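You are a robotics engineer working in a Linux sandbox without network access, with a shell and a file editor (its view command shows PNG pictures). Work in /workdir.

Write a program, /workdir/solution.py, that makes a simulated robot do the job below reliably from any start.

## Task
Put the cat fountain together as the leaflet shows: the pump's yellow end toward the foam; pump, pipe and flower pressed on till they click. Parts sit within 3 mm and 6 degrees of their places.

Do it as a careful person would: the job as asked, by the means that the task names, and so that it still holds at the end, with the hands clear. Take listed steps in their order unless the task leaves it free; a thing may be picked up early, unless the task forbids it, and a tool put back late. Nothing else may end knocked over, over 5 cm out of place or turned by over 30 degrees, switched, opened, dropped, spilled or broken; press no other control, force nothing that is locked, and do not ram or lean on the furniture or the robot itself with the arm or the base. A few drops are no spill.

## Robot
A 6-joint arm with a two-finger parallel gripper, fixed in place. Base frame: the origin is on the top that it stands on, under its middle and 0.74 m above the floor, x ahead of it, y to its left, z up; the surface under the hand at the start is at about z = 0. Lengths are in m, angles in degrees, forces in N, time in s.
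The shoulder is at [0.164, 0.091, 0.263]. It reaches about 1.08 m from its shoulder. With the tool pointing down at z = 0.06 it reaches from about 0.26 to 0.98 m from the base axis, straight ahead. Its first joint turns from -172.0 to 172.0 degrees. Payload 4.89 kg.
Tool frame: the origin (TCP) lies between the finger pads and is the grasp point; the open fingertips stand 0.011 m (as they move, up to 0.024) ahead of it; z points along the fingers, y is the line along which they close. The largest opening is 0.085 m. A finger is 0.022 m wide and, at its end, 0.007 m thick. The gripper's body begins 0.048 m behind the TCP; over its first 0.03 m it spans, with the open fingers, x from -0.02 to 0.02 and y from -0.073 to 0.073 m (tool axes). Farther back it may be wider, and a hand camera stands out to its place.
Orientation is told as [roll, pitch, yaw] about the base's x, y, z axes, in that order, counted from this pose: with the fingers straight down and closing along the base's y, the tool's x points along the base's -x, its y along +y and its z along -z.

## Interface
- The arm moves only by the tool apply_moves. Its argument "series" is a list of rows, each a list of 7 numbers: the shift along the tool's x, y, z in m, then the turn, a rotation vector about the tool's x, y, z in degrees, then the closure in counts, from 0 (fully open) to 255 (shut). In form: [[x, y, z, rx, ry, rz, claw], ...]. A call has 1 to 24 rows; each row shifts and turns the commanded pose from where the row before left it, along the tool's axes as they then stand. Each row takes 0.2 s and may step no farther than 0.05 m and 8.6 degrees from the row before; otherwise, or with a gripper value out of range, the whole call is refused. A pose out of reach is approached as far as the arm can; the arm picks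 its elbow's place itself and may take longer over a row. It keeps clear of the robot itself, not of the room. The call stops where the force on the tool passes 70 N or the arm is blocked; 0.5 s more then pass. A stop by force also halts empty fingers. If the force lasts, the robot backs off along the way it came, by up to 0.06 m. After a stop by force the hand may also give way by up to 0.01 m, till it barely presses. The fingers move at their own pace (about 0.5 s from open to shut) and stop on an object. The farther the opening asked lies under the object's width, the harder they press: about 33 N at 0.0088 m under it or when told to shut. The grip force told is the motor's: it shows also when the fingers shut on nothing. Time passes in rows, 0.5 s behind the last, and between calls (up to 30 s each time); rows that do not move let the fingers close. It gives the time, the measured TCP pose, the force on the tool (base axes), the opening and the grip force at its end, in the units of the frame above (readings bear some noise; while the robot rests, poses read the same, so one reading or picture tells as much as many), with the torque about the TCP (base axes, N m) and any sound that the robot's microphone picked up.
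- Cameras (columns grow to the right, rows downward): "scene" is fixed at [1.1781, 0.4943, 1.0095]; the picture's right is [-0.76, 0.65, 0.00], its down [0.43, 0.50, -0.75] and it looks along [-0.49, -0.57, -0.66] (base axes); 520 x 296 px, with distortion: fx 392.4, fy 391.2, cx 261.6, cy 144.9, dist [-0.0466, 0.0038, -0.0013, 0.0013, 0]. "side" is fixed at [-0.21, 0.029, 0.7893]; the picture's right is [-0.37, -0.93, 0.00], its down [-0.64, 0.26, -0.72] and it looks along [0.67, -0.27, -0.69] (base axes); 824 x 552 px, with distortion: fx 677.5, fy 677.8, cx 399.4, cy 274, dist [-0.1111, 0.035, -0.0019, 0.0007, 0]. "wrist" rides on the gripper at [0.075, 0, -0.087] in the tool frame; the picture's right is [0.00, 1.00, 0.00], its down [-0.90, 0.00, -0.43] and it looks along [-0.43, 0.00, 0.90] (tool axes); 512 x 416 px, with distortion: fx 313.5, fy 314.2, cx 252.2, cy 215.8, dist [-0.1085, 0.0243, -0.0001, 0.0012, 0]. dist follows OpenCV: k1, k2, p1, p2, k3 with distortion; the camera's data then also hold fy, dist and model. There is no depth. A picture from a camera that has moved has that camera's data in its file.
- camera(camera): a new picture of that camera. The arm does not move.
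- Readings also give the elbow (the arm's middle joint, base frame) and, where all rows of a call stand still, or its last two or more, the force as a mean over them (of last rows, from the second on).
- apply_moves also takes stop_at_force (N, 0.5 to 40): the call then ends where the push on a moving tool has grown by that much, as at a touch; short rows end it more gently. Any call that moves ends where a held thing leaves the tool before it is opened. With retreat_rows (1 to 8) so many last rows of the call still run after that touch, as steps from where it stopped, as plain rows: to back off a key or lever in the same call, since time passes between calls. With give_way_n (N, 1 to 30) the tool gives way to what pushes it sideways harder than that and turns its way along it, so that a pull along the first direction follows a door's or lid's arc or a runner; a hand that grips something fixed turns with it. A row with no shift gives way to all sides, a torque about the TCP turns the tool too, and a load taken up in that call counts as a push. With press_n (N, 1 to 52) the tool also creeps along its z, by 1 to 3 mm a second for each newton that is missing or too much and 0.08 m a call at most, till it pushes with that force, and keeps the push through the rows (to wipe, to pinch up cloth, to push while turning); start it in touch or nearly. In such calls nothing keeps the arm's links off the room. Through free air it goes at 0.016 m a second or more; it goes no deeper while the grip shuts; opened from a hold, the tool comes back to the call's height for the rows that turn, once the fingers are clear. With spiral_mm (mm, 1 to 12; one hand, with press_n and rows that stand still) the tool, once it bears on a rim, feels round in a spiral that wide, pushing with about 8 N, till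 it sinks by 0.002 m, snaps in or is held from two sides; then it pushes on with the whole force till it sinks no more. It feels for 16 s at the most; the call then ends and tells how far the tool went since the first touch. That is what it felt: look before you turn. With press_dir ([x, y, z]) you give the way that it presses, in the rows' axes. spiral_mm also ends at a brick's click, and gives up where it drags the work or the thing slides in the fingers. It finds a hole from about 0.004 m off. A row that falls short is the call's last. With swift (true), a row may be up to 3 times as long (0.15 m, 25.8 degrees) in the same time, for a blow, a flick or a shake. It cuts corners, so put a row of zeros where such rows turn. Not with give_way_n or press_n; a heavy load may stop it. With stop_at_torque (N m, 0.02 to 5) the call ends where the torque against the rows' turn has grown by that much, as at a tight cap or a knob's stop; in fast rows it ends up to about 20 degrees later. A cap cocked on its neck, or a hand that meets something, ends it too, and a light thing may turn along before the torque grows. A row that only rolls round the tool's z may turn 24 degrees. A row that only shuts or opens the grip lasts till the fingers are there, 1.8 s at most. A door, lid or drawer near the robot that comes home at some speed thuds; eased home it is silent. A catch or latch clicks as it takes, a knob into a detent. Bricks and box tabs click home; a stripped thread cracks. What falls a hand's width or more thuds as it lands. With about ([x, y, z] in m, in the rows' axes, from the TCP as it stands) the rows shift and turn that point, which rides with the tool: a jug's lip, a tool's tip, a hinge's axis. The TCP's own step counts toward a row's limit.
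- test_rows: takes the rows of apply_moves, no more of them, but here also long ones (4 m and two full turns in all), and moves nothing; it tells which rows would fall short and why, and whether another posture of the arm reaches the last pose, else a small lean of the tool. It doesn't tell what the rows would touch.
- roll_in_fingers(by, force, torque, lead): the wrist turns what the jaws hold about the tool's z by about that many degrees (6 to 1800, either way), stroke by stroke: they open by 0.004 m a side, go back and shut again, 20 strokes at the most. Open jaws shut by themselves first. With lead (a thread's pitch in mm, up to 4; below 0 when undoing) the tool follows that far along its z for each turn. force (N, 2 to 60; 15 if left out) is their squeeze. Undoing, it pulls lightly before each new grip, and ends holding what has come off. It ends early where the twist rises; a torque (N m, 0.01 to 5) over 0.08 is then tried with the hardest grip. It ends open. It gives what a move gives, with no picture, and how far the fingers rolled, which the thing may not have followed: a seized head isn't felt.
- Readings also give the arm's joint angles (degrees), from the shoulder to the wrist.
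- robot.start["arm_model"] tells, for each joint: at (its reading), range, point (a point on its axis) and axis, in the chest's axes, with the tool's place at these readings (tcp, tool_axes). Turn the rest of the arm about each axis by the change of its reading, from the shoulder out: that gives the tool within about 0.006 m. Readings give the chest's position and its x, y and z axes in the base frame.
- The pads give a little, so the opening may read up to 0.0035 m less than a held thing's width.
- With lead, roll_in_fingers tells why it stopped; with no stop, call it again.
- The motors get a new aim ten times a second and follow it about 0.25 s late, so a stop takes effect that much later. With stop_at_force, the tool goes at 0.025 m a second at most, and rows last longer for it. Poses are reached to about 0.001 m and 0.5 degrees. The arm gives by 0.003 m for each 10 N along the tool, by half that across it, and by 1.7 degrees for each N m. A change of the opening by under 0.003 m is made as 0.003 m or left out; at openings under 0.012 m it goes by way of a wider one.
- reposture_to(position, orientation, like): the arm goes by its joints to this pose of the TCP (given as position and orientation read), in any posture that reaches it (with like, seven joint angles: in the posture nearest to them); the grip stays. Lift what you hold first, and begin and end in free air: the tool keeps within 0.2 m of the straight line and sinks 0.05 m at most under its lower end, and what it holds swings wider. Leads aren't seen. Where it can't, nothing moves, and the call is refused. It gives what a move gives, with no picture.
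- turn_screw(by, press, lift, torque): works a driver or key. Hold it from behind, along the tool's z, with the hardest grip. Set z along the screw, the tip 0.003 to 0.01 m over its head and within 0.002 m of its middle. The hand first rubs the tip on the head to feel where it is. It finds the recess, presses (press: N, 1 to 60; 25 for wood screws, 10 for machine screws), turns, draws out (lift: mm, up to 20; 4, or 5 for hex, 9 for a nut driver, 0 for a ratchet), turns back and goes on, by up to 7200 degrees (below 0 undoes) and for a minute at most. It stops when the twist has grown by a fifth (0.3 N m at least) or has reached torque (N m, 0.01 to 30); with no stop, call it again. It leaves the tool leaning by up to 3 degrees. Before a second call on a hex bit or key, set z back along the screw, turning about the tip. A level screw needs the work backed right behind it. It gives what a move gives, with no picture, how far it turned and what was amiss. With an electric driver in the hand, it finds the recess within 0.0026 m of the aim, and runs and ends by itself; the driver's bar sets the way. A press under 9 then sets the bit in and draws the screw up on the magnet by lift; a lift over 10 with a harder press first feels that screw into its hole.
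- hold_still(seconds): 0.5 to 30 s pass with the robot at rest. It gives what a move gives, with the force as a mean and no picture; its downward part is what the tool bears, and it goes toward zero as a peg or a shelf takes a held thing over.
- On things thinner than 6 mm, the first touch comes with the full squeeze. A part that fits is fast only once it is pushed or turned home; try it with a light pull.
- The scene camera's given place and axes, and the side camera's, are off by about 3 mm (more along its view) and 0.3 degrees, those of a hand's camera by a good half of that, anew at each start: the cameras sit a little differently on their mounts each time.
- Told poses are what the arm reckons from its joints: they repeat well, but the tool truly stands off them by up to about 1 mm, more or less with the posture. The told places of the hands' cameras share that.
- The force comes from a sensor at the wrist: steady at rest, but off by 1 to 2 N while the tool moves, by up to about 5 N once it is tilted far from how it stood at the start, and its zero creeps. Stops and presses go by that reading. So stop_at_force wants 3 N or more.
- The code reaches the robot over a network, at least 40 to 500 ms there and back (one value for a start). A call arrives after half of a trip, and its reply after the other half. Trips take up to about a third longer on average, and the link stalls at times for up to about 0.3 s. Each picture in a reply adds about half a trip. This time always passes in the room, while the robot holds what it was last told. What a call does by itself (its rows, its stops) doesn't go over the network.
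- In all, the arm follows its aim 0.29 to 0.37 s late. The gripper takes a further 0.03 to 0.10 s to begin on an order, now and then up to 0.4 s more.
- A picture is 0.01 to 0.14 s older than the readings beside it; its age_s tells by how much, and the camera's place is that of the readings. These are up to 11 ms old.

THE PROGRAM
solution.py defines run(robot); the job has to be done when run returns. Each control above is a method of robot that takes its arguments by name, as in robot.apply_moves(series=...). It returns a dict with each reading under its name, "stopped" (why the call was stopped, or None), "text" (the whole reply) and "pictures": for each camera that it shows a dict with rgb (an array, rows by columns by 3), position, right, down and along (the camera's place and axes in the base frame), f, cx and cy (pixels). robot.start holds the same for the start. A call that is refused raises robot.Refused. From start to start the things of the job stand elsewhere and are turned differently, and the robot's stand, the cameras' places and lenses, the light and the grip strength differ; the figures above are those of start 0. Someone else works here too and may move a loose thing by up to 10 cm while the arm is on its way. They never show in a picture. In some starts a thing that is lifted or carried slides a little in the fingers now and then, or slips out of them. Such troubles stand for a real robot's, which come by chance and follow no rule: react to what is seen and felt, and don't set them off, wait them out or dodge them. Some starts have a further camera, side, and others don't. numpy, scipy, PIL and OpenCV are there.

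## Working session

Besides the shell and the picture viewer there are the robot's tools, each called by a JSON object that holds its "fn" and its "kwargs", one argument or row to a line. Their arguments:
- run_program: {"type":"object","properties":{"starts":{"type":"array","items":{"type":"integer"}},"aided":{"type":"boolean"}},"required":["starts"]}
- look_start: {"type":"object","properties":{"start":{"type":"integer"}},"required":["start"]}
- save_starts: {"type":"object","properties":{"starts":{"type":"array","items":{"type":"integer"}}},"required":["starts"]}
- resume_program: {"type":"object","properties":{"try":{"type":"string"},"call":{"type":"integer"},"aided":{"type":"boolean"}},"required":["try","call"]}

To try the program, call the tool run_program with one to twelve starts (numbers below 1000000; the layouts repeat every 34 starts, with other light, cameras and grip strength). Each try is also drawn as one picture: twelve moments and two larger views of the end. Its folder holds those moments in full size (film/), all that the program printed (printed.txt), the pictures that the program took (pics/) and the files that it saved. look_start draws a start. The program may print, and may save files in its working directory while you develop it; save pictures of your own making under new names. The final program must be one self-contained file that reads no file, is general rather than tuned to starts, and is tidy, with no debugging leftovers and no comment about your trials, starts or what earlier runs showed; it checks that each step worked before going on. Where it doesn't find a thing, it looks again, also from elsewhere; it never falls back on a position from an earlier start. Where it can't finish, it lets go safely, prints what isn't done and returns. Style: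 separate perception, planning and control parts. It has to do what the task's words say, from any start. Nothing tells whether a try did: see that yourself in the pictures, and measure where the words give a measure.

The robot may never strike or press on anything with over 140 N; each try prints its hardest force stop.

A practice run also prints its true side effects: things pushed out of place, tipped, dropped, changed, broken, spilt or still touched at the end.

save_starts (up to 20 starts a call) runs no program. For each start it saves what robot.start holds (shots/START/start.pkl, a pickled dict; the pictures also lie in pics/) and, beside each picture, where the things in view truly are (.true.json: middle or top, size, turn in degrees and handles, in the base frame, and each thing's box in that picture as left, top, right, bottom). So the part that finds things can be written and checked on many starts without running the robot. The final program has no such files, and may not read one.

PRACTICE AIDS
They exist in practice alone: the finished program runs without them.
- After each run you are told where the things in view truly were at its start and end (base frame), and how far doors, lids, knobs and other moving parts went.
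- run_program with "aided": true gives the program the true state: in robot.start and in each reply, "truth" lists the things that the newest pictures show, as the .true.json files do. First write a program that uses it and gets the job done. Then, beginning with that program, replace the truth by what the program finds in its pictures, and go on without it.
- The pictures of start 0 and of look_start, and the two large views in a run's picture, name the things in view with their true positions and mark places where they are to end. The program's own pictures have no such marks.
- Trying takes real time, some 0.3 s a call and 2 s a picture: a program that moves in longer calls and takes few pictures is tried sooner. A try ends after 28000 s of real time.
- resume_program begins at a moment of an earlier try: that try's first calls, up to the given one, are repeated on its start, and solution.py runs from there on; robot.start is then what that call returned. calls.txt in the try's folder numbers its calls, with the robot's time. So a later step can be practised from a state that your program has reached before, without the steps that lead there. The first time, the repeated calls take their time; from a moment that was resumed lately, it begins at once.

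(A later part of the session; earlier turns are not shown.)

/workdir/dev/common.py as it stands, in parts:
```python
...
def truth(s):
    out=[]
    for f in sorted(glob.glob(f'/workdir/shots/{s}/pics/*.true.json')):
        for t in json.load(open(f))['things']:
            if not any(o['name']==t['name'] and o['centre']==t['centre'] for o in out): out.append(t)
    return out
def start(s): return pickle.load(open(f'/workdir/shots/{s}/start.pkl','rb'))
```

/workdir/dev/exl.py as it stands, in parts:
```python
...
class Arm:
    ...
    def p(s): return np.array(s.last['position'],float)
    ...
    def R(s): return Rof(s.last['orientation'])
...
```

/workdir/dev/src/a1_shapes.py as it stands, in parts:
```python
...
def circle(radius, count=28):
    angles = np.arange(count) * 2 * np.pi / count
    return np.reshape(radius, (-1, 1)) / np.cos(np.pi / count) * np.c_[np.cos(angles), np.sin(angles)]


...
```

```bash
cd /workdir/dev; cat common.py vis.py rect.py kin.py selfcol.py proto_models.py ba.py; sed -n 70,140p ../runs/007_start17/printed.txt; head -40 layouts.txt
```

```text
import json,pickle,glob,numpy as np
def truth(s):
    out=[]
    for f in sorted(glob.glob(f'/workdir/shots/{s}/pics/*.true.json')):
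        for t in json.load(open(f))['things']:
            if not any(o['name']==t['name'] and o['centre']==t['centre'] for o in out): out.append(t)
    return out
def start(s): return pickle.load(open(f'/workdir/shots/{s}/start.pkl','rb'))
import cv2,numpy as np,pickle
def load(path,cam='wrist'):
    d=pickle.load(open(path,'rb')); return d['pictures'][cam]
def proj(c,P):
    P=np.atleast_2d(P)-c['position']; x=P@c['right']/(P@c['along']); y=P@c['down']/(P@c['along'])
    k1,k2,p1,p2,k3=c['dist']; r2=x*x+y*y; s=1+k1*r2+k2*r2*r2
    return np.c_[c['cx']+c['f']*(x*s+2*p1*x*y+p2*(r2+2*x*x)),c['cy']+c['fy']*(y*s+p1*(r2+2*y*y)+2*p2*x*y)]
def ray(c,uv):
    K=np.array([[c['f'],0,c['cx']],[0,c['fy'],c['cy']],[0,0,1]])
    n=cv2.undistortPoints(np.array(uv,float).reshape(-1,1,2),K,np.array(c['dist'],float)).reshape(-1,2)
    return n[:,:1]*c['right']+n[:,1:]*c['down']+c['along']
def onz(c,uv,z):
    d=ray(c,uv); return c['position']+d*((z-c['position'][2])/d[:,2])[:,None]
def tri(obs):
    A=np.zeros((3,3));b=np.zeros(3)
    for c,uv in obs:
        d=ray(c,uv)[0]; d/=np.linalg.norm(d); M=np.eye(3)-np.outer(d,d); A+=M; b+=M@c['position']
    return np.linalg.solve(A,b)
def gam(im,g=0.7): return np.clip(255*(im/255.)**g,0,255).astype(np.uint8)
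def grid(ims,n):
    ims=list(ims)
    h=max(i.shape[0] for i in ims); w=max(i.shape[1] for i in ims)
    ims=[cv2.copyMakeBorder(i,0,h-i.shape[0],0,w-i.shape[1],0) for i in ims]
    while len(ims)%n: ims.append(np.zeros_like(ims[0]))
    return np.vstack([np.hstack(ims[i:i+n]) for i in range(0,len(ims),n)])
def save(name,rgb): cv2.imwrite('/workdir/dev/'+name+'.png',rgb[:,:,::-1])
from vis import *
from common import *
from exl import Rof
T={t['name'].split()[1]:t for t in truth(17) if not(t['name']=='carbon filter' and t['centre'][0]>0.5)}
def rect(n,i,z,hx,hy,s=4000):
    c=load(f'../runs/006_start17/{n}_{i}.pkl'); t=T[n]; a=np.radians(t['yaw'])
    X,Y=np.meshgrid(np.arange(-hx*s,hx*s)/s,-np.arange(-hy*s,hy*s)/s)
    P=np.c_[t['centre'][0]+X.ravel()*np.cos(a)-Y.ravel()*np.sin(a),t['centre'][1]+X.ravel()*np.sin(a)+Y.ravel()*np.cos(a),np.full(X.size,z)]
    uv=proj(c,P).astype(np.float32).reshape(*X.shape,2)
    im=gam(cv2.remap(c['rgb'],uv,None,cv2.INTER_CUBIC),0.8)
    for x in np.arange(-0.1,0.101,0.01):
        for y in np.arange(-0.1,0.101,0.01): cv2.circle(im,(int(round((x+hx)*s)),int(round((y+hy)*s))),2 if abs(x)+abs(y)<1e-6 else 1,(255,0,0),-1)
    return im
if __name__=='__main__':
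    save('a',grid([rect('bowl',0,0.008,0.1,0.075),rect('bowl',0,0.07,0.105,0.08),rect('holder',0,0.004,0.1,0.075),rect('dish',0,0.012,0.105,0.08)],2))
    save('b',grid([rect('pump',0,0.032,0.04,0.04,6000),rect('spout',0,0.02,0.04,0.04,6000),rect('pipe',0,0.011,0.045,0.04,6000),rect('filter',0,0.016,0.04,0.055,6000),rect('holder',0,0.03,0.04,0.04,6000),rect('dish',0,0.034,0.04,0.04,6000)],3))
    M=[]
    for s in range(34):
        d=start(s); c=d['pictures']['wrist']; R=Rof(d['orientation'])
        M.append(np.r_[R.T@(c['position']-d['position']),R.T@c['along'],R.T@c['right'],c['f'],c['fy'],c['cx'],c['cy'],c['dist'][:2]])
    np.set_printoptions(suppress=True,precision=5,linewidth=150); print(np.mean(M,0),np.std(M,0))
def ik(p,R):
    z=R[:,2]; W=p-0.242*z-[0.06,0,0.2631]
    r=np.hypot(W[0],W[1])
    if r<0.14: return None
    j1=np.arctan2(W[1],W[0])-np.arcsin(0.134/r)
    l=np.array([-np.sin(j1),np.cos(j1),0]); e=np.array([np.cos(j1),np.sin(j1),0])
    a=np.cross(z,l); a/=np.linalg.norm(a)
    w1=W-0.1*a-0.134*l
    rho,h=w1@e,w1[2]; D=np.hypot(rho,h)
    c=(D*D-0.425**2-0.392**2)/(2*0.425*0.392)
    if abs(c)>1: return None
    j3=np.arccos(c); j2=np.arctan2(rho,h)-np.arctan2(0.392*np.sin(j3),0.425+0.392*c)
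    j4=j2+j3+np.pi/2-np.arctan2(a@e,a[2])
    j5=np.arccos(z@l); j6=np.arctan2(np.cross(a,-R[:,0])@z,-a@R[:,0])
    return np.degrees([j1,j2,j3,j4,j5,j6])
from exl import *
import re
D=pickle.load(open('../runs/006_start17/selfcol.pkl','rb'))
def segd(a,b,c,d):
    t=np.linspace(0,1,25)[:,None]
    return np.linalg.norm((a+(b-a)*t)[:,None]-(c+(d-c)*t)[None],axis=2).min()
def caps(p,R):
    q=np.radians(ik(p,R)); j1,j2,j3=q[:3]
    l=np.array([-np.sin(j1),np.cos(j1),0]); e=np.array([np.cos(j1),np.sin(j1),0]); Z=np.array([0,0,1.])
    S=np.array([0.06,0,0.2631]); u=e*np.sin(j2)+Z*np.cos(j2); f=e*np.sin(j2+j3)+Z*np.cos(j2+j3)
    E=S+0.425*u; W1=E+0.392*f; z=R[:,2]; W=p-0.242*z; a=np.cross(z,l); a/=np.linalg.norm(a)
    return dict(sh=(S-0.1*Z,S+0.02*Z,.06),sh2=(S+0.038*l,S+0.158*l,.06),ua=(S+.138*l,S+.138*l+.4*u,.05),
      fa=(E+.007*l+0.01*f,E+.007*l+.39*f,.038),w1=(W1-0.013*l,W1+.127*l,.04),w2=(W-0.11*a,W+0.01*a,.04),w3=(W-0.02*z,W+0.1*z,.04),gr=(W+.1*z,W+0.17*z,.04),
      base=(S*[1,1,0]+0.1*Z,S-0.1*Z,.075))
from collections import Counter
why=Counter(); rows=[]
for way,text in D:
    m=re.search(r'\(row (\d+): ([^;]*);',text)
    k=int(m.group(1))-1 if m else len(way); why[m.group(2) if m else 'ok']+=1
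    if k<4 or k>=len(way): continue
    if ik(*way[k]) is None: continue
    o=[]
    for i in (k-1,k):
        c=caps(*way[i]); ds={(A,B):segd(*c[A][:2],*c[B][:2])-c[A][2]-c[B][2] for A in('sh','sh2','ua','base') for B in ('fa','w1','w2','w3','gr')}
        kk=min(ds,key=ds.get); o.append((kk,ds[kk]))
    p,R=way[k]
    rows.append((round(o[1][1],3),round(o[0][1],3),o[1][0],m.group(2)[:22],np.round(ik(p,R)).tolist(),np.round(p,2).tolist(),np.round(p+R@CAM_P,2).tolist()))
print(why)
rows.sort()
for r in rows[:6]+rows[6::8]+rows[-25:]: print(*r)
print(np.percentile([r[1] for r in rows],[0,2,10,50,90]))
print('=====')
def boxd(P,lo,hi): return np.linalg.norm(np.maximum(0,np.maximum(lo-P,P-hi)),axis=-1).min()
def clear(p,R):
    c=caps(p,R); t=np.linspace(0,1,12)[:,None]; lo=np.array([-.14,-.21,.07]); hi=np.array([.14,.12,.1])
    c['cam']=(p+R@[0.075,-0.0,-0.095],p+R@[0.075,0.0,-0.095],0.025)
    c['fing']=(p+R@[0,-0.05,-0.05],p+R@[0,0.05,-0.05],0.02)
    c['tip']=(p+R@[0,-0.043,0.0],p+R@[0,0.043,0.0],0.012)
    c['el']=(c['fa'][0],c['ua'][1],0.06)
    c['pole']=(np.array([-.1,-.17,0.1]),np.array([-.1,-.17,1.1]),0.03)
    ds={('plate',B):boxd(c[B][0]+(c[B][1]-c[B][0])*t,lo,hi)-c[B][2] for B in('w1','w2','w3','gr','cam','fing','tip')}
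    ds.update({(A,B):segd(*c[A][:2],*c[B][:2])-c[A][2]-c[B][2] for A in('sh','sh2','ua','base') for B in ('w1','w2','w3','gr','cam','fing','tip')})
    ds.update({('pole',B):segd(*c['pole'][:2],*c[B][:2])-c['pole'][2]-c[B][2] for B in ('el','ua','fa','w1')})
    k=min(ds,key=ds.get); return k,round(ds[k],3)
res=[]
for way,text in D:
    m=re.search(r'\(row (\d+): ([^;]*);',text)
    k=int(m.group(1))-1 if m else len(way)
    if k<4 or k>=len(way) or ik(*way[k]) is None or 'joint' in m.group(2): continue
    a,b=clear(*way[k-1]),clear(*way[k]); res.append((b[1],a[1],b[0],np.round(ik(*way[k])).tolist()))
res.sort()
import collections
g=collections.defaultdict(list)
for r in res: g[r[2]].append(r)
for k,v in g.items(): print(k,len(v),'fail',np.percentile([r[0] for r in v],[0,50,90,100]),'ok',np.percentile([r[1] for r in v],[0,50,100]))
for r in res[-12:]: print(r)
def m_bowl(d):
    s=Shape(0.003); r=d['rr']
    s.prism(rounded_rectangle(-d['hx']+r,d['hx']-r,-d['hy']+r,d['hy']-r,0.009),0.066,d['top']-r,foot=0.0,radius=r)
    s.samples=s.samples[s.samples[:,14]>0]
    s.spacing=0.002
    zt=d['zt']; zf=d['zf']
    s.prism(rounded_rectangle(-d['ox'],d['ox2'],-d['oy'],d['oy']),zf,zt,tone=LIGHTER,foot=1.0)
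    for x0,x1,y in ((-d['ix'],d['ix'],d['iy']),(d['f0'],d['f1'],d['fy'])):
        s.prism(rounded_rectangle(x0,x1,-y,y)[::-1],zf,zt,tone=LIGHTER,foot=1.0)
    s.solids=[Solid.box((-.1,.071,0),(.1,.075,.07)),Solid.box((-.1,-.075,0),(.1,-.071,.07)),Solid.box((.096,-.075,0),(.1,.075,.07)),Solid.box((-.1,-.075,0),(-.096,.075,.07))]
    return s
def m_holder(d):
    s=Shape(0.003)
    s.prism(rounded_rectangle(-d['hx'],d['hx'],-d['hy'],d['hy'],0.006),0.0,d['zp'],tone=LIGHTER)
    s.slots(d['sx'],d['sl'],d['sw'],9,d['zs'])
    s.mark(circle(d['ri']),d['top'],tone=DARKER)
    s.cylinder(d['ro'],d['zp'],d['top'],ends=(0,1),weight=0.3)
    return s
def m_dish(d):
    s=Shape(0.003)
    s.prism(rounded_rectangle(-d['hx'],d['hx'],-d['hy'],d['hy']),d['zb'],d['zr'],weight=0.5)
    s.slots(d['sx'],d['sl'],d['sw'],7,d['zs'])
    s.mark(circle(d['ri']),d['top'],tone=DARKER)
    s.cylinder(d['ro'],d['zs'],d['top'],ends=(0,1),weight=0.3)
    return s
def m_pump(d):
    s=Shape(0.0015)
    s.block((-d['hx'],-d['hy'],0),(d['xb'],d['hy'],d['top']),d['r'],tone=DARKER)
    s.block((d['xy'],-d['hy2'],0),(d['hx2'],d['hy2'],d['top2']),d['r2'])
    s.cylinder(d['rs'],d['top'],d['zs'],ends=(0,1),weight=0.5)
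    return s
def m_strainer(d):
    s=Shape(0.0015); s.block((-d['hx'],-d['hy'],0),(d['hx'],d['hy'],d['top']),d['r']); return s
def m_filter(d):
    s=Shape(0.003); r=d['r']
    s.prism(rounded_rectangle(-d['hx']+r,d['hx']-r,-d['hy']+r,d['hy']-r,0.003),r,d['top']-r,radius=r)
    s.mark(rounded_rectangle(-d['ix'],d['ix'],-d['iy'],d['iy']),d['zi'],tone=DARKER)
    s.solids.append(Solid.box((-.02,-.049,0),(.02,.049,.015)))
    return s
def m_spout(d):
    s=Shape(0.0015); a=np.arange(60)*2*np.pi/60; r=d['r']
    s.prism(circle(d['R']-r-d['A']*np.cos(6*a)+d['B']*np.cos(12*a),60),d['z0']+r,d['z1']-r,radius=r,tone=LIGHTER,foot=1.0)
    s.solids.append(Solid.drum(0.021,0.014,0.02))
    s.cylinder(d['ry'],d['zy'],d['top'],ends=(1,1),tone=DARKER)
    return s
def m_pipe(d):
    s=Shape(0.0015)
    s.cylinder(d['rf'],0,d['zf']); s.cylinder(d['rb'],d['zf'],d['zb'],ends=(0,1)); s.cylinder(d['rs'],d['zb'],d['top'],ends=(0,1))
    return s
DIMS=dict(
 bowl=dict(hx=.1,hy=.075,top=.07,rr=.002,zt=.009,zf=.005,ox=.028,ox2=.0525,oy=.022,ix=.025,iy=.019,f0=.0305,f1=.0495,fy=.019),
 holder=dict(hx=.094,hy=.069,zp=.004,sx=.055,sl=.014,sw=.00125,zs=.004,ri=.0105,ro=.017,top=.03),
 dish=dict(hx=.1,hy=.075,zb=.006,zr=.016,sx=.069,sl=.009,sw=.001,zs=.009,ri=.018,ro=.0235,top=.034),
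 pump=dict(hx=.024,hy=.018,xb=.014,top=.032,r=.002,xy=.014,hy2=.018,hx2=.024,top2=.032,r2=.0015,rs=.0055,zs=.04),
 strainer=dict(hx=.009,hy=.018,top=.028,r=.0015),
 filter=dict(hx=.021,hy=.05,top=.016,r=.001,ix=.017,iy=.046,zi=.016),
 spout=dict(R=.025,A=.0025,B=0.0,z0=.012,z1=.022,r=.001,ry=.011,zy=.022,top=.026),
 pipe=dict(rf=.012,zf=.01,rb=.009,zb=.067,rs=.0055,top=.075))
import sys
exec(''.join(open('/workdir/dev/src/'+f).read() for f in('a0_head.py','a1_shapes.py','a3_fit.py'))+open('proto_models.py').read())
from vis import load,gam,grid,save
from common import truth
np.set_printoptions(suppress=True,precision=2,linewidth=170)
T={t['name'].split()[1]:t for t in truth(17) if not(t['name']=='carbon filter' and t['centre'][0]>0.5)}
FING=[Solid.box((-.013,.04,-.07),(.013,.08,.013)),Solid.box((-.013,-.08,-.07),(.013,-.04,.013)),Solid.box((-.04,-.04,-.2),(.02,.04,-.047))]
MOUNT=pose(np.column_stack([[0,1,0],[-0.90268,0,-0.4303],[-0.4303,0,0.90268]]),(0.075,0,-0.0878))
BL=[f.at(inverse(MOUNT)) for f in FING]
def base(n):
    t=T[n]; P=flat_pose(*t['centre'][:2],t['yaw'])
    if n=='pipe': P=P@shift(0,0,0.0106)@turn(Y,92.6)@shift(0,0,-0.0375)
    return P
V={n:[View(load(f'../runs/006_start17/{n}_{i}.pkl')) for i in range(9)] for n in DIMS}
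def draw(v,shape,place,bl,f=2,box=None):
    im=cv2.resize(gam(v.rgb,0.8),None,fx=f,fy=f,interpolation=cv2.INTER_CUBIC)
    i,p=shape.visible(place,bl); uv=v.pixels(moved(place,p))
    for u in uv: cv2.circle(im,tuple(np.rint(((u+0.5)*f-0.5)*8).astype(int)),8,(255,0,0),-1,cv2.LINE_AA,3)
    if box: im=im[box[1]*f:box[3]*f,box[0]*f:box[2]*f]
    return im
# hand-eye from holder
def sights(n,shape,he=None):
    B=base(n); C=pose(None,B[:3,3]*[1,1,0])
    def mk(v):
        def place(x):
            H=nudge(x[3:9]) if he is None else he
            return inverse(v.told@H)@C@flat_pose(x[0],x[1],x[2])@inverse(C)@B
        return Sight(v,shape,place,BL)
    return [mk(v) for v in V[n]]
sig=[.002,.002,1,.002,.002,.002,.2,.2,.2]
for n in ('holder','dish','bowl','filter'):
    f=fit_edges(sights(n,globals()['m_'+n](DIMS[n])),sig,10); print(n,f.x*([1e3,1e3,1]+[1e3]*3+[1]*3),round(f.score,2),f.count)
    if n=='holder': HE=nudge(f.x[3:])
ims=[]
for n in DIMS:
    d=dict(DIMS[n]); keys=list(d); mk=globals()['m_'+n]; x=np.zeros(3); sg=np.array([.002,.002,2])
    x=fit_edges(sights(n,mk(d),HE),sg,8).x
    per=np.zeros((9,2))
    for it in range(8):
        sh=mk(d); S=sights(n,sh,HE); A=[];b=[];W=[]
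        alts=[mk(dict(d,**{k:d[k]+1e-7})) for k in keys]
        for vi,s in enumerate(S):
            sc=EdgeScan([s],x,sg,4.0); miss,mer=sc._match(np.zeros(3),1.5 if it<3 else 0.8)
            place=s.place(x); idx,pts=sh.visible(place,BL); uv=s.view.pixels(moved(place,pts)); ok=s.view.contains(uv); idx=idx[ok];pts=pts[ok];uv=uv[ok]
            al=unit(s.view.pixels(moved(place,pts+1e-4*sh.samples[idx,3:6]))-uv); ac=np.c_[-al[:,1],al[:,0]]
            cols=[]
            for a in alts:
                if len(a.samples)!=len(sh.samples): cols.append(np.zeros(len(idx))); continue
                sm=a.samples[idx]; p2=sm[:,:3]+sm[:,12:13]*unit(np.cross(sm[:,3:6],unit(inverse(place)[:3,3]-sm[:,:3])))
                cols.append(((s.view.pixels(moved(place,p2))-uv)*ac).sum(1)/1e-7*0.002)
            A.append(np.c_[sc.slope,np.array(cols).T]); b.append(miss); W.append(mer)
        A=np.vstack(A);b=np.concatenate(b);W=np.concatenate(W)
        pr=np.r_[-x/sg,[(DIMS[n][k]-d[k])/0.002 for k in keys]]
        st=np.linalg.solve(A.T@(A*W[:,None])+np.eye(A.shape[1])*3,A.T@(W*b)+3*pr)
        x=x+st[:3]*sg
        for k,v in zip(keys,st[3:]): d[k]+=v*0.002
    print(n,x*[1e3,1e3,1],{k:round(float(v)*1e3,1) for k,v in d.items()})
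    sh=mk(d); S=sights(n,sh,HE)
    F=[fit_edges([s],sg,8) for s in S]; print('   single',np.array([(f.x-x)*[1e3,1e3,1] for f in F]).std(0),np.array([f.score for f in F]))
    for i in (1,5): ims.append(draw(V[n][i],sh,S[i].place(x),BL,2 if n in('bowl','dish','holder') else 4,(56,40,456,400) if n in('bowl','dish','holder') else (156,126,356,306)))
save('a',grid(ims[0:6:2]+ims[6:7],2)); save('b',grid([ims[7],ims[8],ims[12],ims[15]],2))
time_s: 76.8
position: [0.4494, -0.0501, 0.0242]
orientation: [-0.1, 0.0, 0.1]
contact_force: [0.2, -0.3, 1.5]
ft_torque: [0.01, 0.02, 0.03]
grip_width: 0.0
finger_force: 32.0
joint angles: [-27.2, 25.1, 0.0, 141.8, 166.9, 90.1, -27.3]
elbow: [0.223, -0.0761, 0.648]
joints allow a turn about the tool's z of: [200.0, -140.0]
chest position: [-0.0, 0.0002, 0.2629]
chest axes: [[1.0, 0.0, 0.0], [0.0, 1.0, 0.0], [0.0, 0.0, 1.0]]
stopped in row 10: the force on the tool changed by as much as was asked; the commanded pose now lies on the row's line, as far along as the tool got
[0, 0, 0, 0, 0, 0] 3 {} [0.4494, -0.0501, 0.0242] [-0.1, 0.0, 0.1] [-0.1, 0.0, 1.2] 78.1 None
[0, 0, 0, 0, 0, 0] 10 {'press_n': 20} [0.4494, -0.0501, 0.0241] [-0.1, 0.0, 0.1] [-3.7, 1.8, 19.6] 80.9 None
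time_s: 80.9
position: [0.4494, -0.0501, 0.0241]
orientation: [-0.1, 0.0, 0.1]
contact_force: [-3.7, 1.8, 19.6]
mean force: [-3.59, 1.56, 18.39]
ft_torque: [0.01, 0.09, 0.02]
grip_width: 0.0
finger_force: 32.0
joint angles: [-27.2, 25.1, 0.0, 141.8, 167.0, 90.1, -27.4]
elbow: [0.2241, -0.0759, 0.6481]
joints allow a turn about the tool's z of: [200.0, -140.0]
chest position: [-0.0001, 0.0002, 0.2629]
chest axes: [[1.0, 0.0, 0.0003], [0.0, 1.0, 0.0], [-0.0003, 0.0, 1.0]]
[0, 0, 0, 0, 0, 0] 3 {} [0.4494, -0.0501, 0.0241] [-0.1, 0.0, 0.1] [-3.7, 1.7, 19.6] 82.3 None
[0, 0, -0.01, 0, 0, 0] 3 {} [0.4492, -0.0498, 0.0477] [-0.1, 0.0, 0.1] [0.2, -0.5, 0.2] 83.7 None
--- 0 [0.4173, -0.2079, 0.3361] [-0.1, 0.1, 0.0] [-49.0, -11.9, 0.0, 116.8, 104.9, 90.2, -49.0] [] 9
     carbon filter [0.44, -0.413, 0.008] [0.042, 0.1, 0.016] 12.0 0 r=0.60
     carbon filter [0.319, -0.41, 0.008] [0.042, 0.1, 0.016] -5.0 0 r=0.52
     drinking dish [0.76, -0.412, 0.017] [0.2, 0.15, 0.034] 168.0 0 r=0.86
     filter holder [0.344, -0.193, 0.015] [0.188, 0.138, 0.03] 66.0 0 r=0.39
     flower spout [0.204, -0.45, 0.014] [0.054, 0.054, 0.028] -48.0 0 r=0.49
     foam strainer [0.566, -0.484, 0.014] [0.018, 0.036, 0.028] 164.0 0 r=0.74
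     fountain bowl [0.598, -0.195, 0.035] [0.2, 0.15, 0.07] -23.0 0 r=0.63
     fountain pump [0.837, -0.198, 0.02] [0.048, 0.036, 0.04] 106.0 0 r=0.86
     riser pipe [0.126, -0.236, 0.011] [0.024, 0.024, 0.075] -27.0 93 r=0.27
--- 1 [0.0335, -0.5939, 0.2926] [0.0, 0.0, -0.1] [-105.6, 15.3, 0.0, 95.3, 110.6, 90.0, -105.5] [] 9
     carbon filter [0.534, -0.888, 0.008] [0.042, 0.1, 0.016] -140.0 0 r=1.04
     carbon filter [0.353, -0.677, 0.008] [0.042, 0.1, 0.016] -141.0 0 r=0.76
     drinking dish [0.238, -0.309, 0.017] [0.2, 0.15, 0.034] -170.0 0 r=0.39
     filter holder [0.101, -0.661, 0.015] [0.188, 0.138, 0.03] -91.0 0 r=0.67
     flower spout [0.247, -0.782, 0.014] [0.054, 0.054, 0.028] -85.0 0 r=0.82
     foam strainer [0.413, -0.164, 0.014] [0.018, 0.036, 0.028] -80.0 0 r=0.44
     fountain bowl [0.437, -0.507, 0.035] [0.2, 0.15, 0.07] 178.0 0 r=0.67
     fountain pump [0.408, -0.349, 0.02] [0.048, 0.036, 0.04] 42.0 0 r=0.54
     riser pipe [0.281, -0.882, 0.011] [0.024, 0.024, 0.075] 133.0 93 r=0.93
--- 2 [0.319, -0.336, 0.268] [-0.1, 0.0, 0.1] [-70.7, -6.5, 0.0, 123.1, 116.6, 90.1, -70.9] [] 10
     carbon filter [0.32, -0.602, 0.008] [0.042, 0.1, 0.016] -172.0 0 r=0.68
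     carbon filter [0.497, -0.63, 0.008] [0.042, 0.1, 0.016] 4.0 0 r=0.80
     drinking dish [0.418, -0.169, 0.017] [0.2, 0.15, 0.034] 163.0 0 r=0.45
     filter holder [0.152, -0.649, 0.015] [0.188, 0.138, 0.03] 46.0 0 r=0.67
     flower spout [0.458, -0.758, 0.014] [0.054, 0.054, 0.028] 130.0 0 r=0.89
     foam strainer [0.45, -0.007, 0.014] [0.018, 0.036, 0.028] 66.0 0 r=0.45
     fountain bowl [0.36, -0.399, 0.035] [0.2, 0.15, 0.07] 10.0 0 r=0.54
     fountain pump [0.161, -0.327, 0.02] [0.048, 0.036, 0.04] -63.0 0 r=0.36
     leaflet [0.649, -0.503, 0.133] [0.42, 0.193, 0.265] -95.0 0 r=0.82
     riser pipe [0.351, -0.728, 0.011] [0.024, 0.024, 0.075] 25.0 93 r=0.81
--- 3 [0.4399, -0.2888, 0.3297] [0.0, 0.1, -0.1] [-53.5, -2.2, 0.0, 109.4, 107.1, 90.1, -53.5] [] 10
     carbon filter [0.378, -0.43, 0.008] [0.042, 0.1, 0.016] 172.0 0 r=0.57
     carbon filter [0.549, -0.396, 0.008] [0.042, 0.1, 0.016] 116.0 0 r=0.68
     drinking dish [0.722, -0.39, 0.017] [0.2, 0.15, 0.034] 86.0 0 r=0.82
     filter holder [0.277, -0.268, 0.015] [0.188, 0.138, 0.03] 171.0 0 r=0.39
     flower spout [0.229, -0.48, 0.014] [0.054, 0.054, 0.028] -79.0 0 r=0.53
     foam strainer [0.937, -0.117, 0.014] [0.018, 0.036, 0.028] 71.0 0 r=0.94
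     fountain bowl [0.519, -0.172, 0.035] [0.2, 0.15, 0.07] -86.0 0 r=0.55
     fountain pump [0.834, -0.216, 0.02] [0.048, 0.036, 0.04] -132.0 0 r=0.86
```

View /workdir/start0/pics/000_side.png

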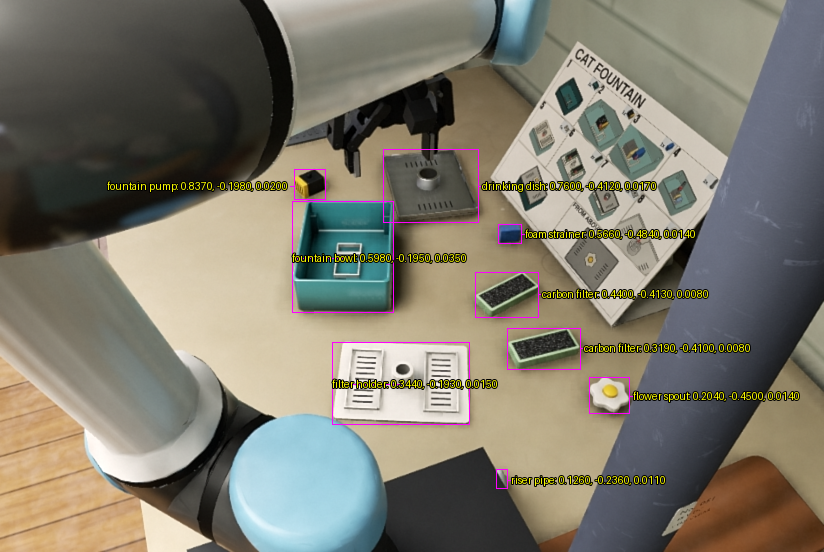

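View /workdir/dev/sheet0.png

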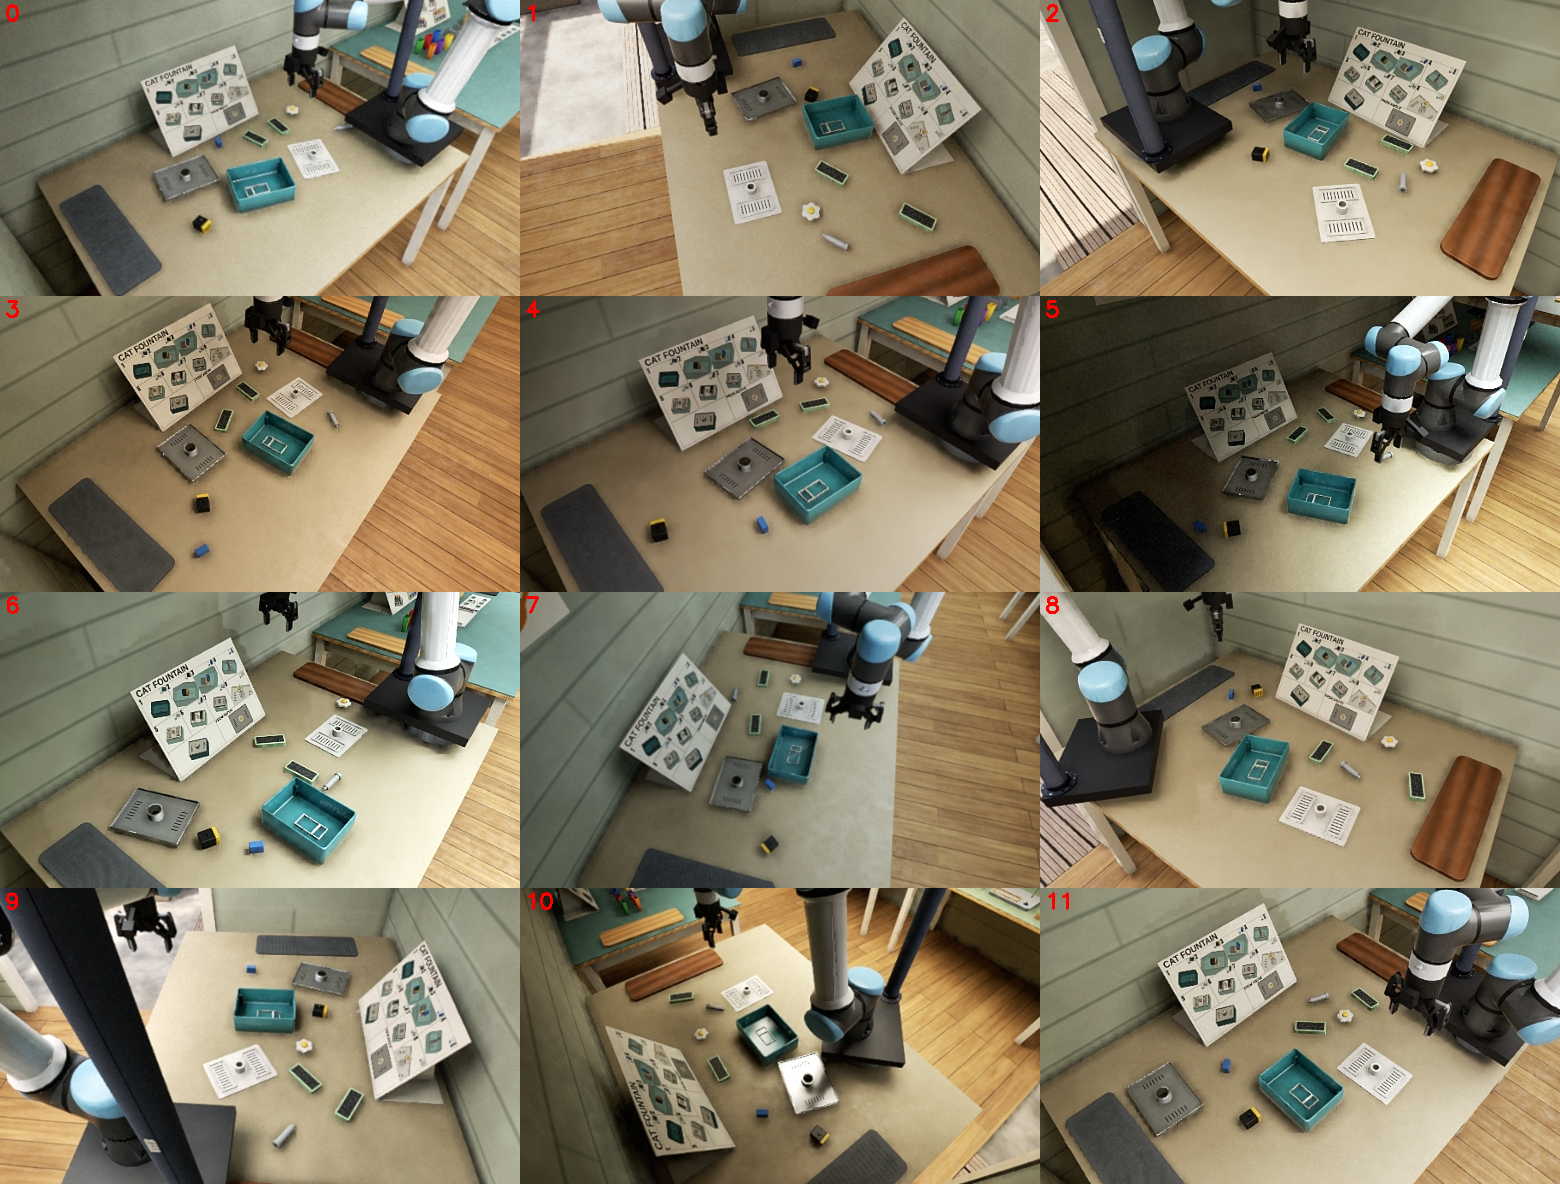

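```bash
cd /workdir/dev; cat > lay.py <<'E'
from common import *
import cv2
im=np.full((1000,1500,3),255,np.uint8)
def px(p): return (int(750+p[0]*800),int(200-p[1]*800))
col={'carbon filter':(0,160,0),'drinking dish':(90,90,90),'filter holder':(200,150,200),'flower spout':(0,200,255),'foam strainer':(255,0,0),'fountain bowl':(160,160,0),'fountain pump':(0,0,0),'riser pipe':(0,0,255)}
n=0
for s in range(34):
    T=truth(s); L=[t for t in T if t['name']=='leaflet']
    if not L: print(s,'no leaflet',len(T)); continue
    L=L[0]; a=np.radians(L['yaw']); R=np.array([[np.cos(a),np.sin(a)],[-np.sin(a),np.cos(a)]]); c=np.array(L['centre'][:2])
    for t in T:
        if t['name'] in col: cv2.circle(im,px(R@(np.array(t['centre'][:2])-c)),5,col[t['name']],-1)
    b=R@(np.array([0.06,0])-c); cv2.circle(im,px(b),8,(255,0,255),2); cv2.line(im,px(b),px(b+R@[0.06,0]),(255,0,255),2); cv2.putText(im,str(s),px(b+[0.012,0]),0,0.5,(0,0,0))
    sc=start(s)['pictures']['scene']['position']; cv2.drawMarker(im,px(R@(np.array(sc[:2])-c)),(0,128,255))
cv2.rectangle(im,px((-.21,-.095)),px((.21,.0965)),(0,0,0),1)
for x in np.arange(-0.9,0.91,0.1):
    for y in np.arange(-0.9,0.21,0.1): cv2.circle(im,px((x,y)),1,(0,0,0),-1)
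cv2.imwrite('a.png',im)
E
python3 lay.py; cat ../shots/2/pics/*scene*.true.json | head -c 1500; ls ../runs/007_start17 ../runs/007_start17/film | head -40
```

```text
0 no leaflet 9
1 no leaflet 9
5 no leaflet 9
7 no leaflet 9
9 no leaflet 9
10 no leaflet 10
11 no leaflet 9
13 no leaflet 9
14 no leaflet 9
17 no leaflet 9
18 no leaflet 9
19 no leaflet 9
20 no leaflet 9
21 no leaflet 9
22 no leaflet 9
23 no leaflet 9
24 no leaflet 10
29 no leaflet 9
32 no leaflet 9
{"time_s": 0.0, "things": [{"name": "fountain bowl", "centre": [0.36, -0.399, 0.035], "size": [0.2, 0.15, 0.07], "yaw": 10.0, "tilt": 0, "foot_top_z": [0.0, 0.07], "box": [243, 102, 309, 161]}, {"name": "foam strainer", "centre": [0.45, -0.007, 0.014], "size": [0.018, 0.036, 0.028], "yaw": 66.0, "tilt": 0, "foot_top_z": [0.0, 0.028], "box": [212, 83, 222, 92]}, {"name": "filter holder", "centre": [0.152, -0.649, 0.015], "size": [0.188, 0.138, 0.03], "yaw": 46.0, "tilt": 0, "foot_top_z": [0.0, 0.03], "box": [272, 184, 335, 243]}, {"name": "carbon filter", "centre": [0.32, -0.602, 0.008], "size": [0.042, 0.1, 0.016], "yaw": -172.0, "tilt": 0, "foot_top_z": [0.0, 0.016], "box": [303, 158, 339, 180]}, {"name": "carbon filter", "centre": [0.497, -0.63, 0.008], "size": [0.042, 0.1, 0.016], "yaw": 4.0, "tilt": 0, "foot_top_z": [0.0, 0.016], "box": [341, 134, 373, 155]}, {"name": "drinking dish", "centre": [0.418, -0.169, 0.017], "size": [0.2, 0.15, 0.034], "yaw": 163.0, "tilt": 0, "foot_top_z": [0.0, 0.034], "box": [209, 89, 270, 123]}, {"name": "fountain pump", "centre": [0.161, -0.327, 0.02], "size": [0.048, 0.036, 0.04], "yaw": -63.0, "tilt": 0, "foot_top_z": [0.0, 0.04], "box": [211, 147, 229, 162]}, {"name": "riser pipe", "centre": [0.351, -0.728, 0.011], "size": [0.024, 0.024, 0.075], "yaw": 25.0, "tilt": 93, "foot_top_z":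 [-0.003, 0.024], "box": [359, 172, 367, 193]}, {"name": "flower spout", "centre": [0.458, -0.758, 0.014], "size": [0.054, 0.054, 0.028], "yaw": 130.0, "tilt../runs/007_start17:
calls.txt
film
film.png
pics
printed.txt
solution.py

../runs/007_start17/film:
00_0s.png
01_6s.png
02_17s.png
03_23s.png
04_29s.png
05_41s.png
06_46s.png
07_58s.png
08_63s.png
09_69s.png
10_81s.png
11_84s.png
```

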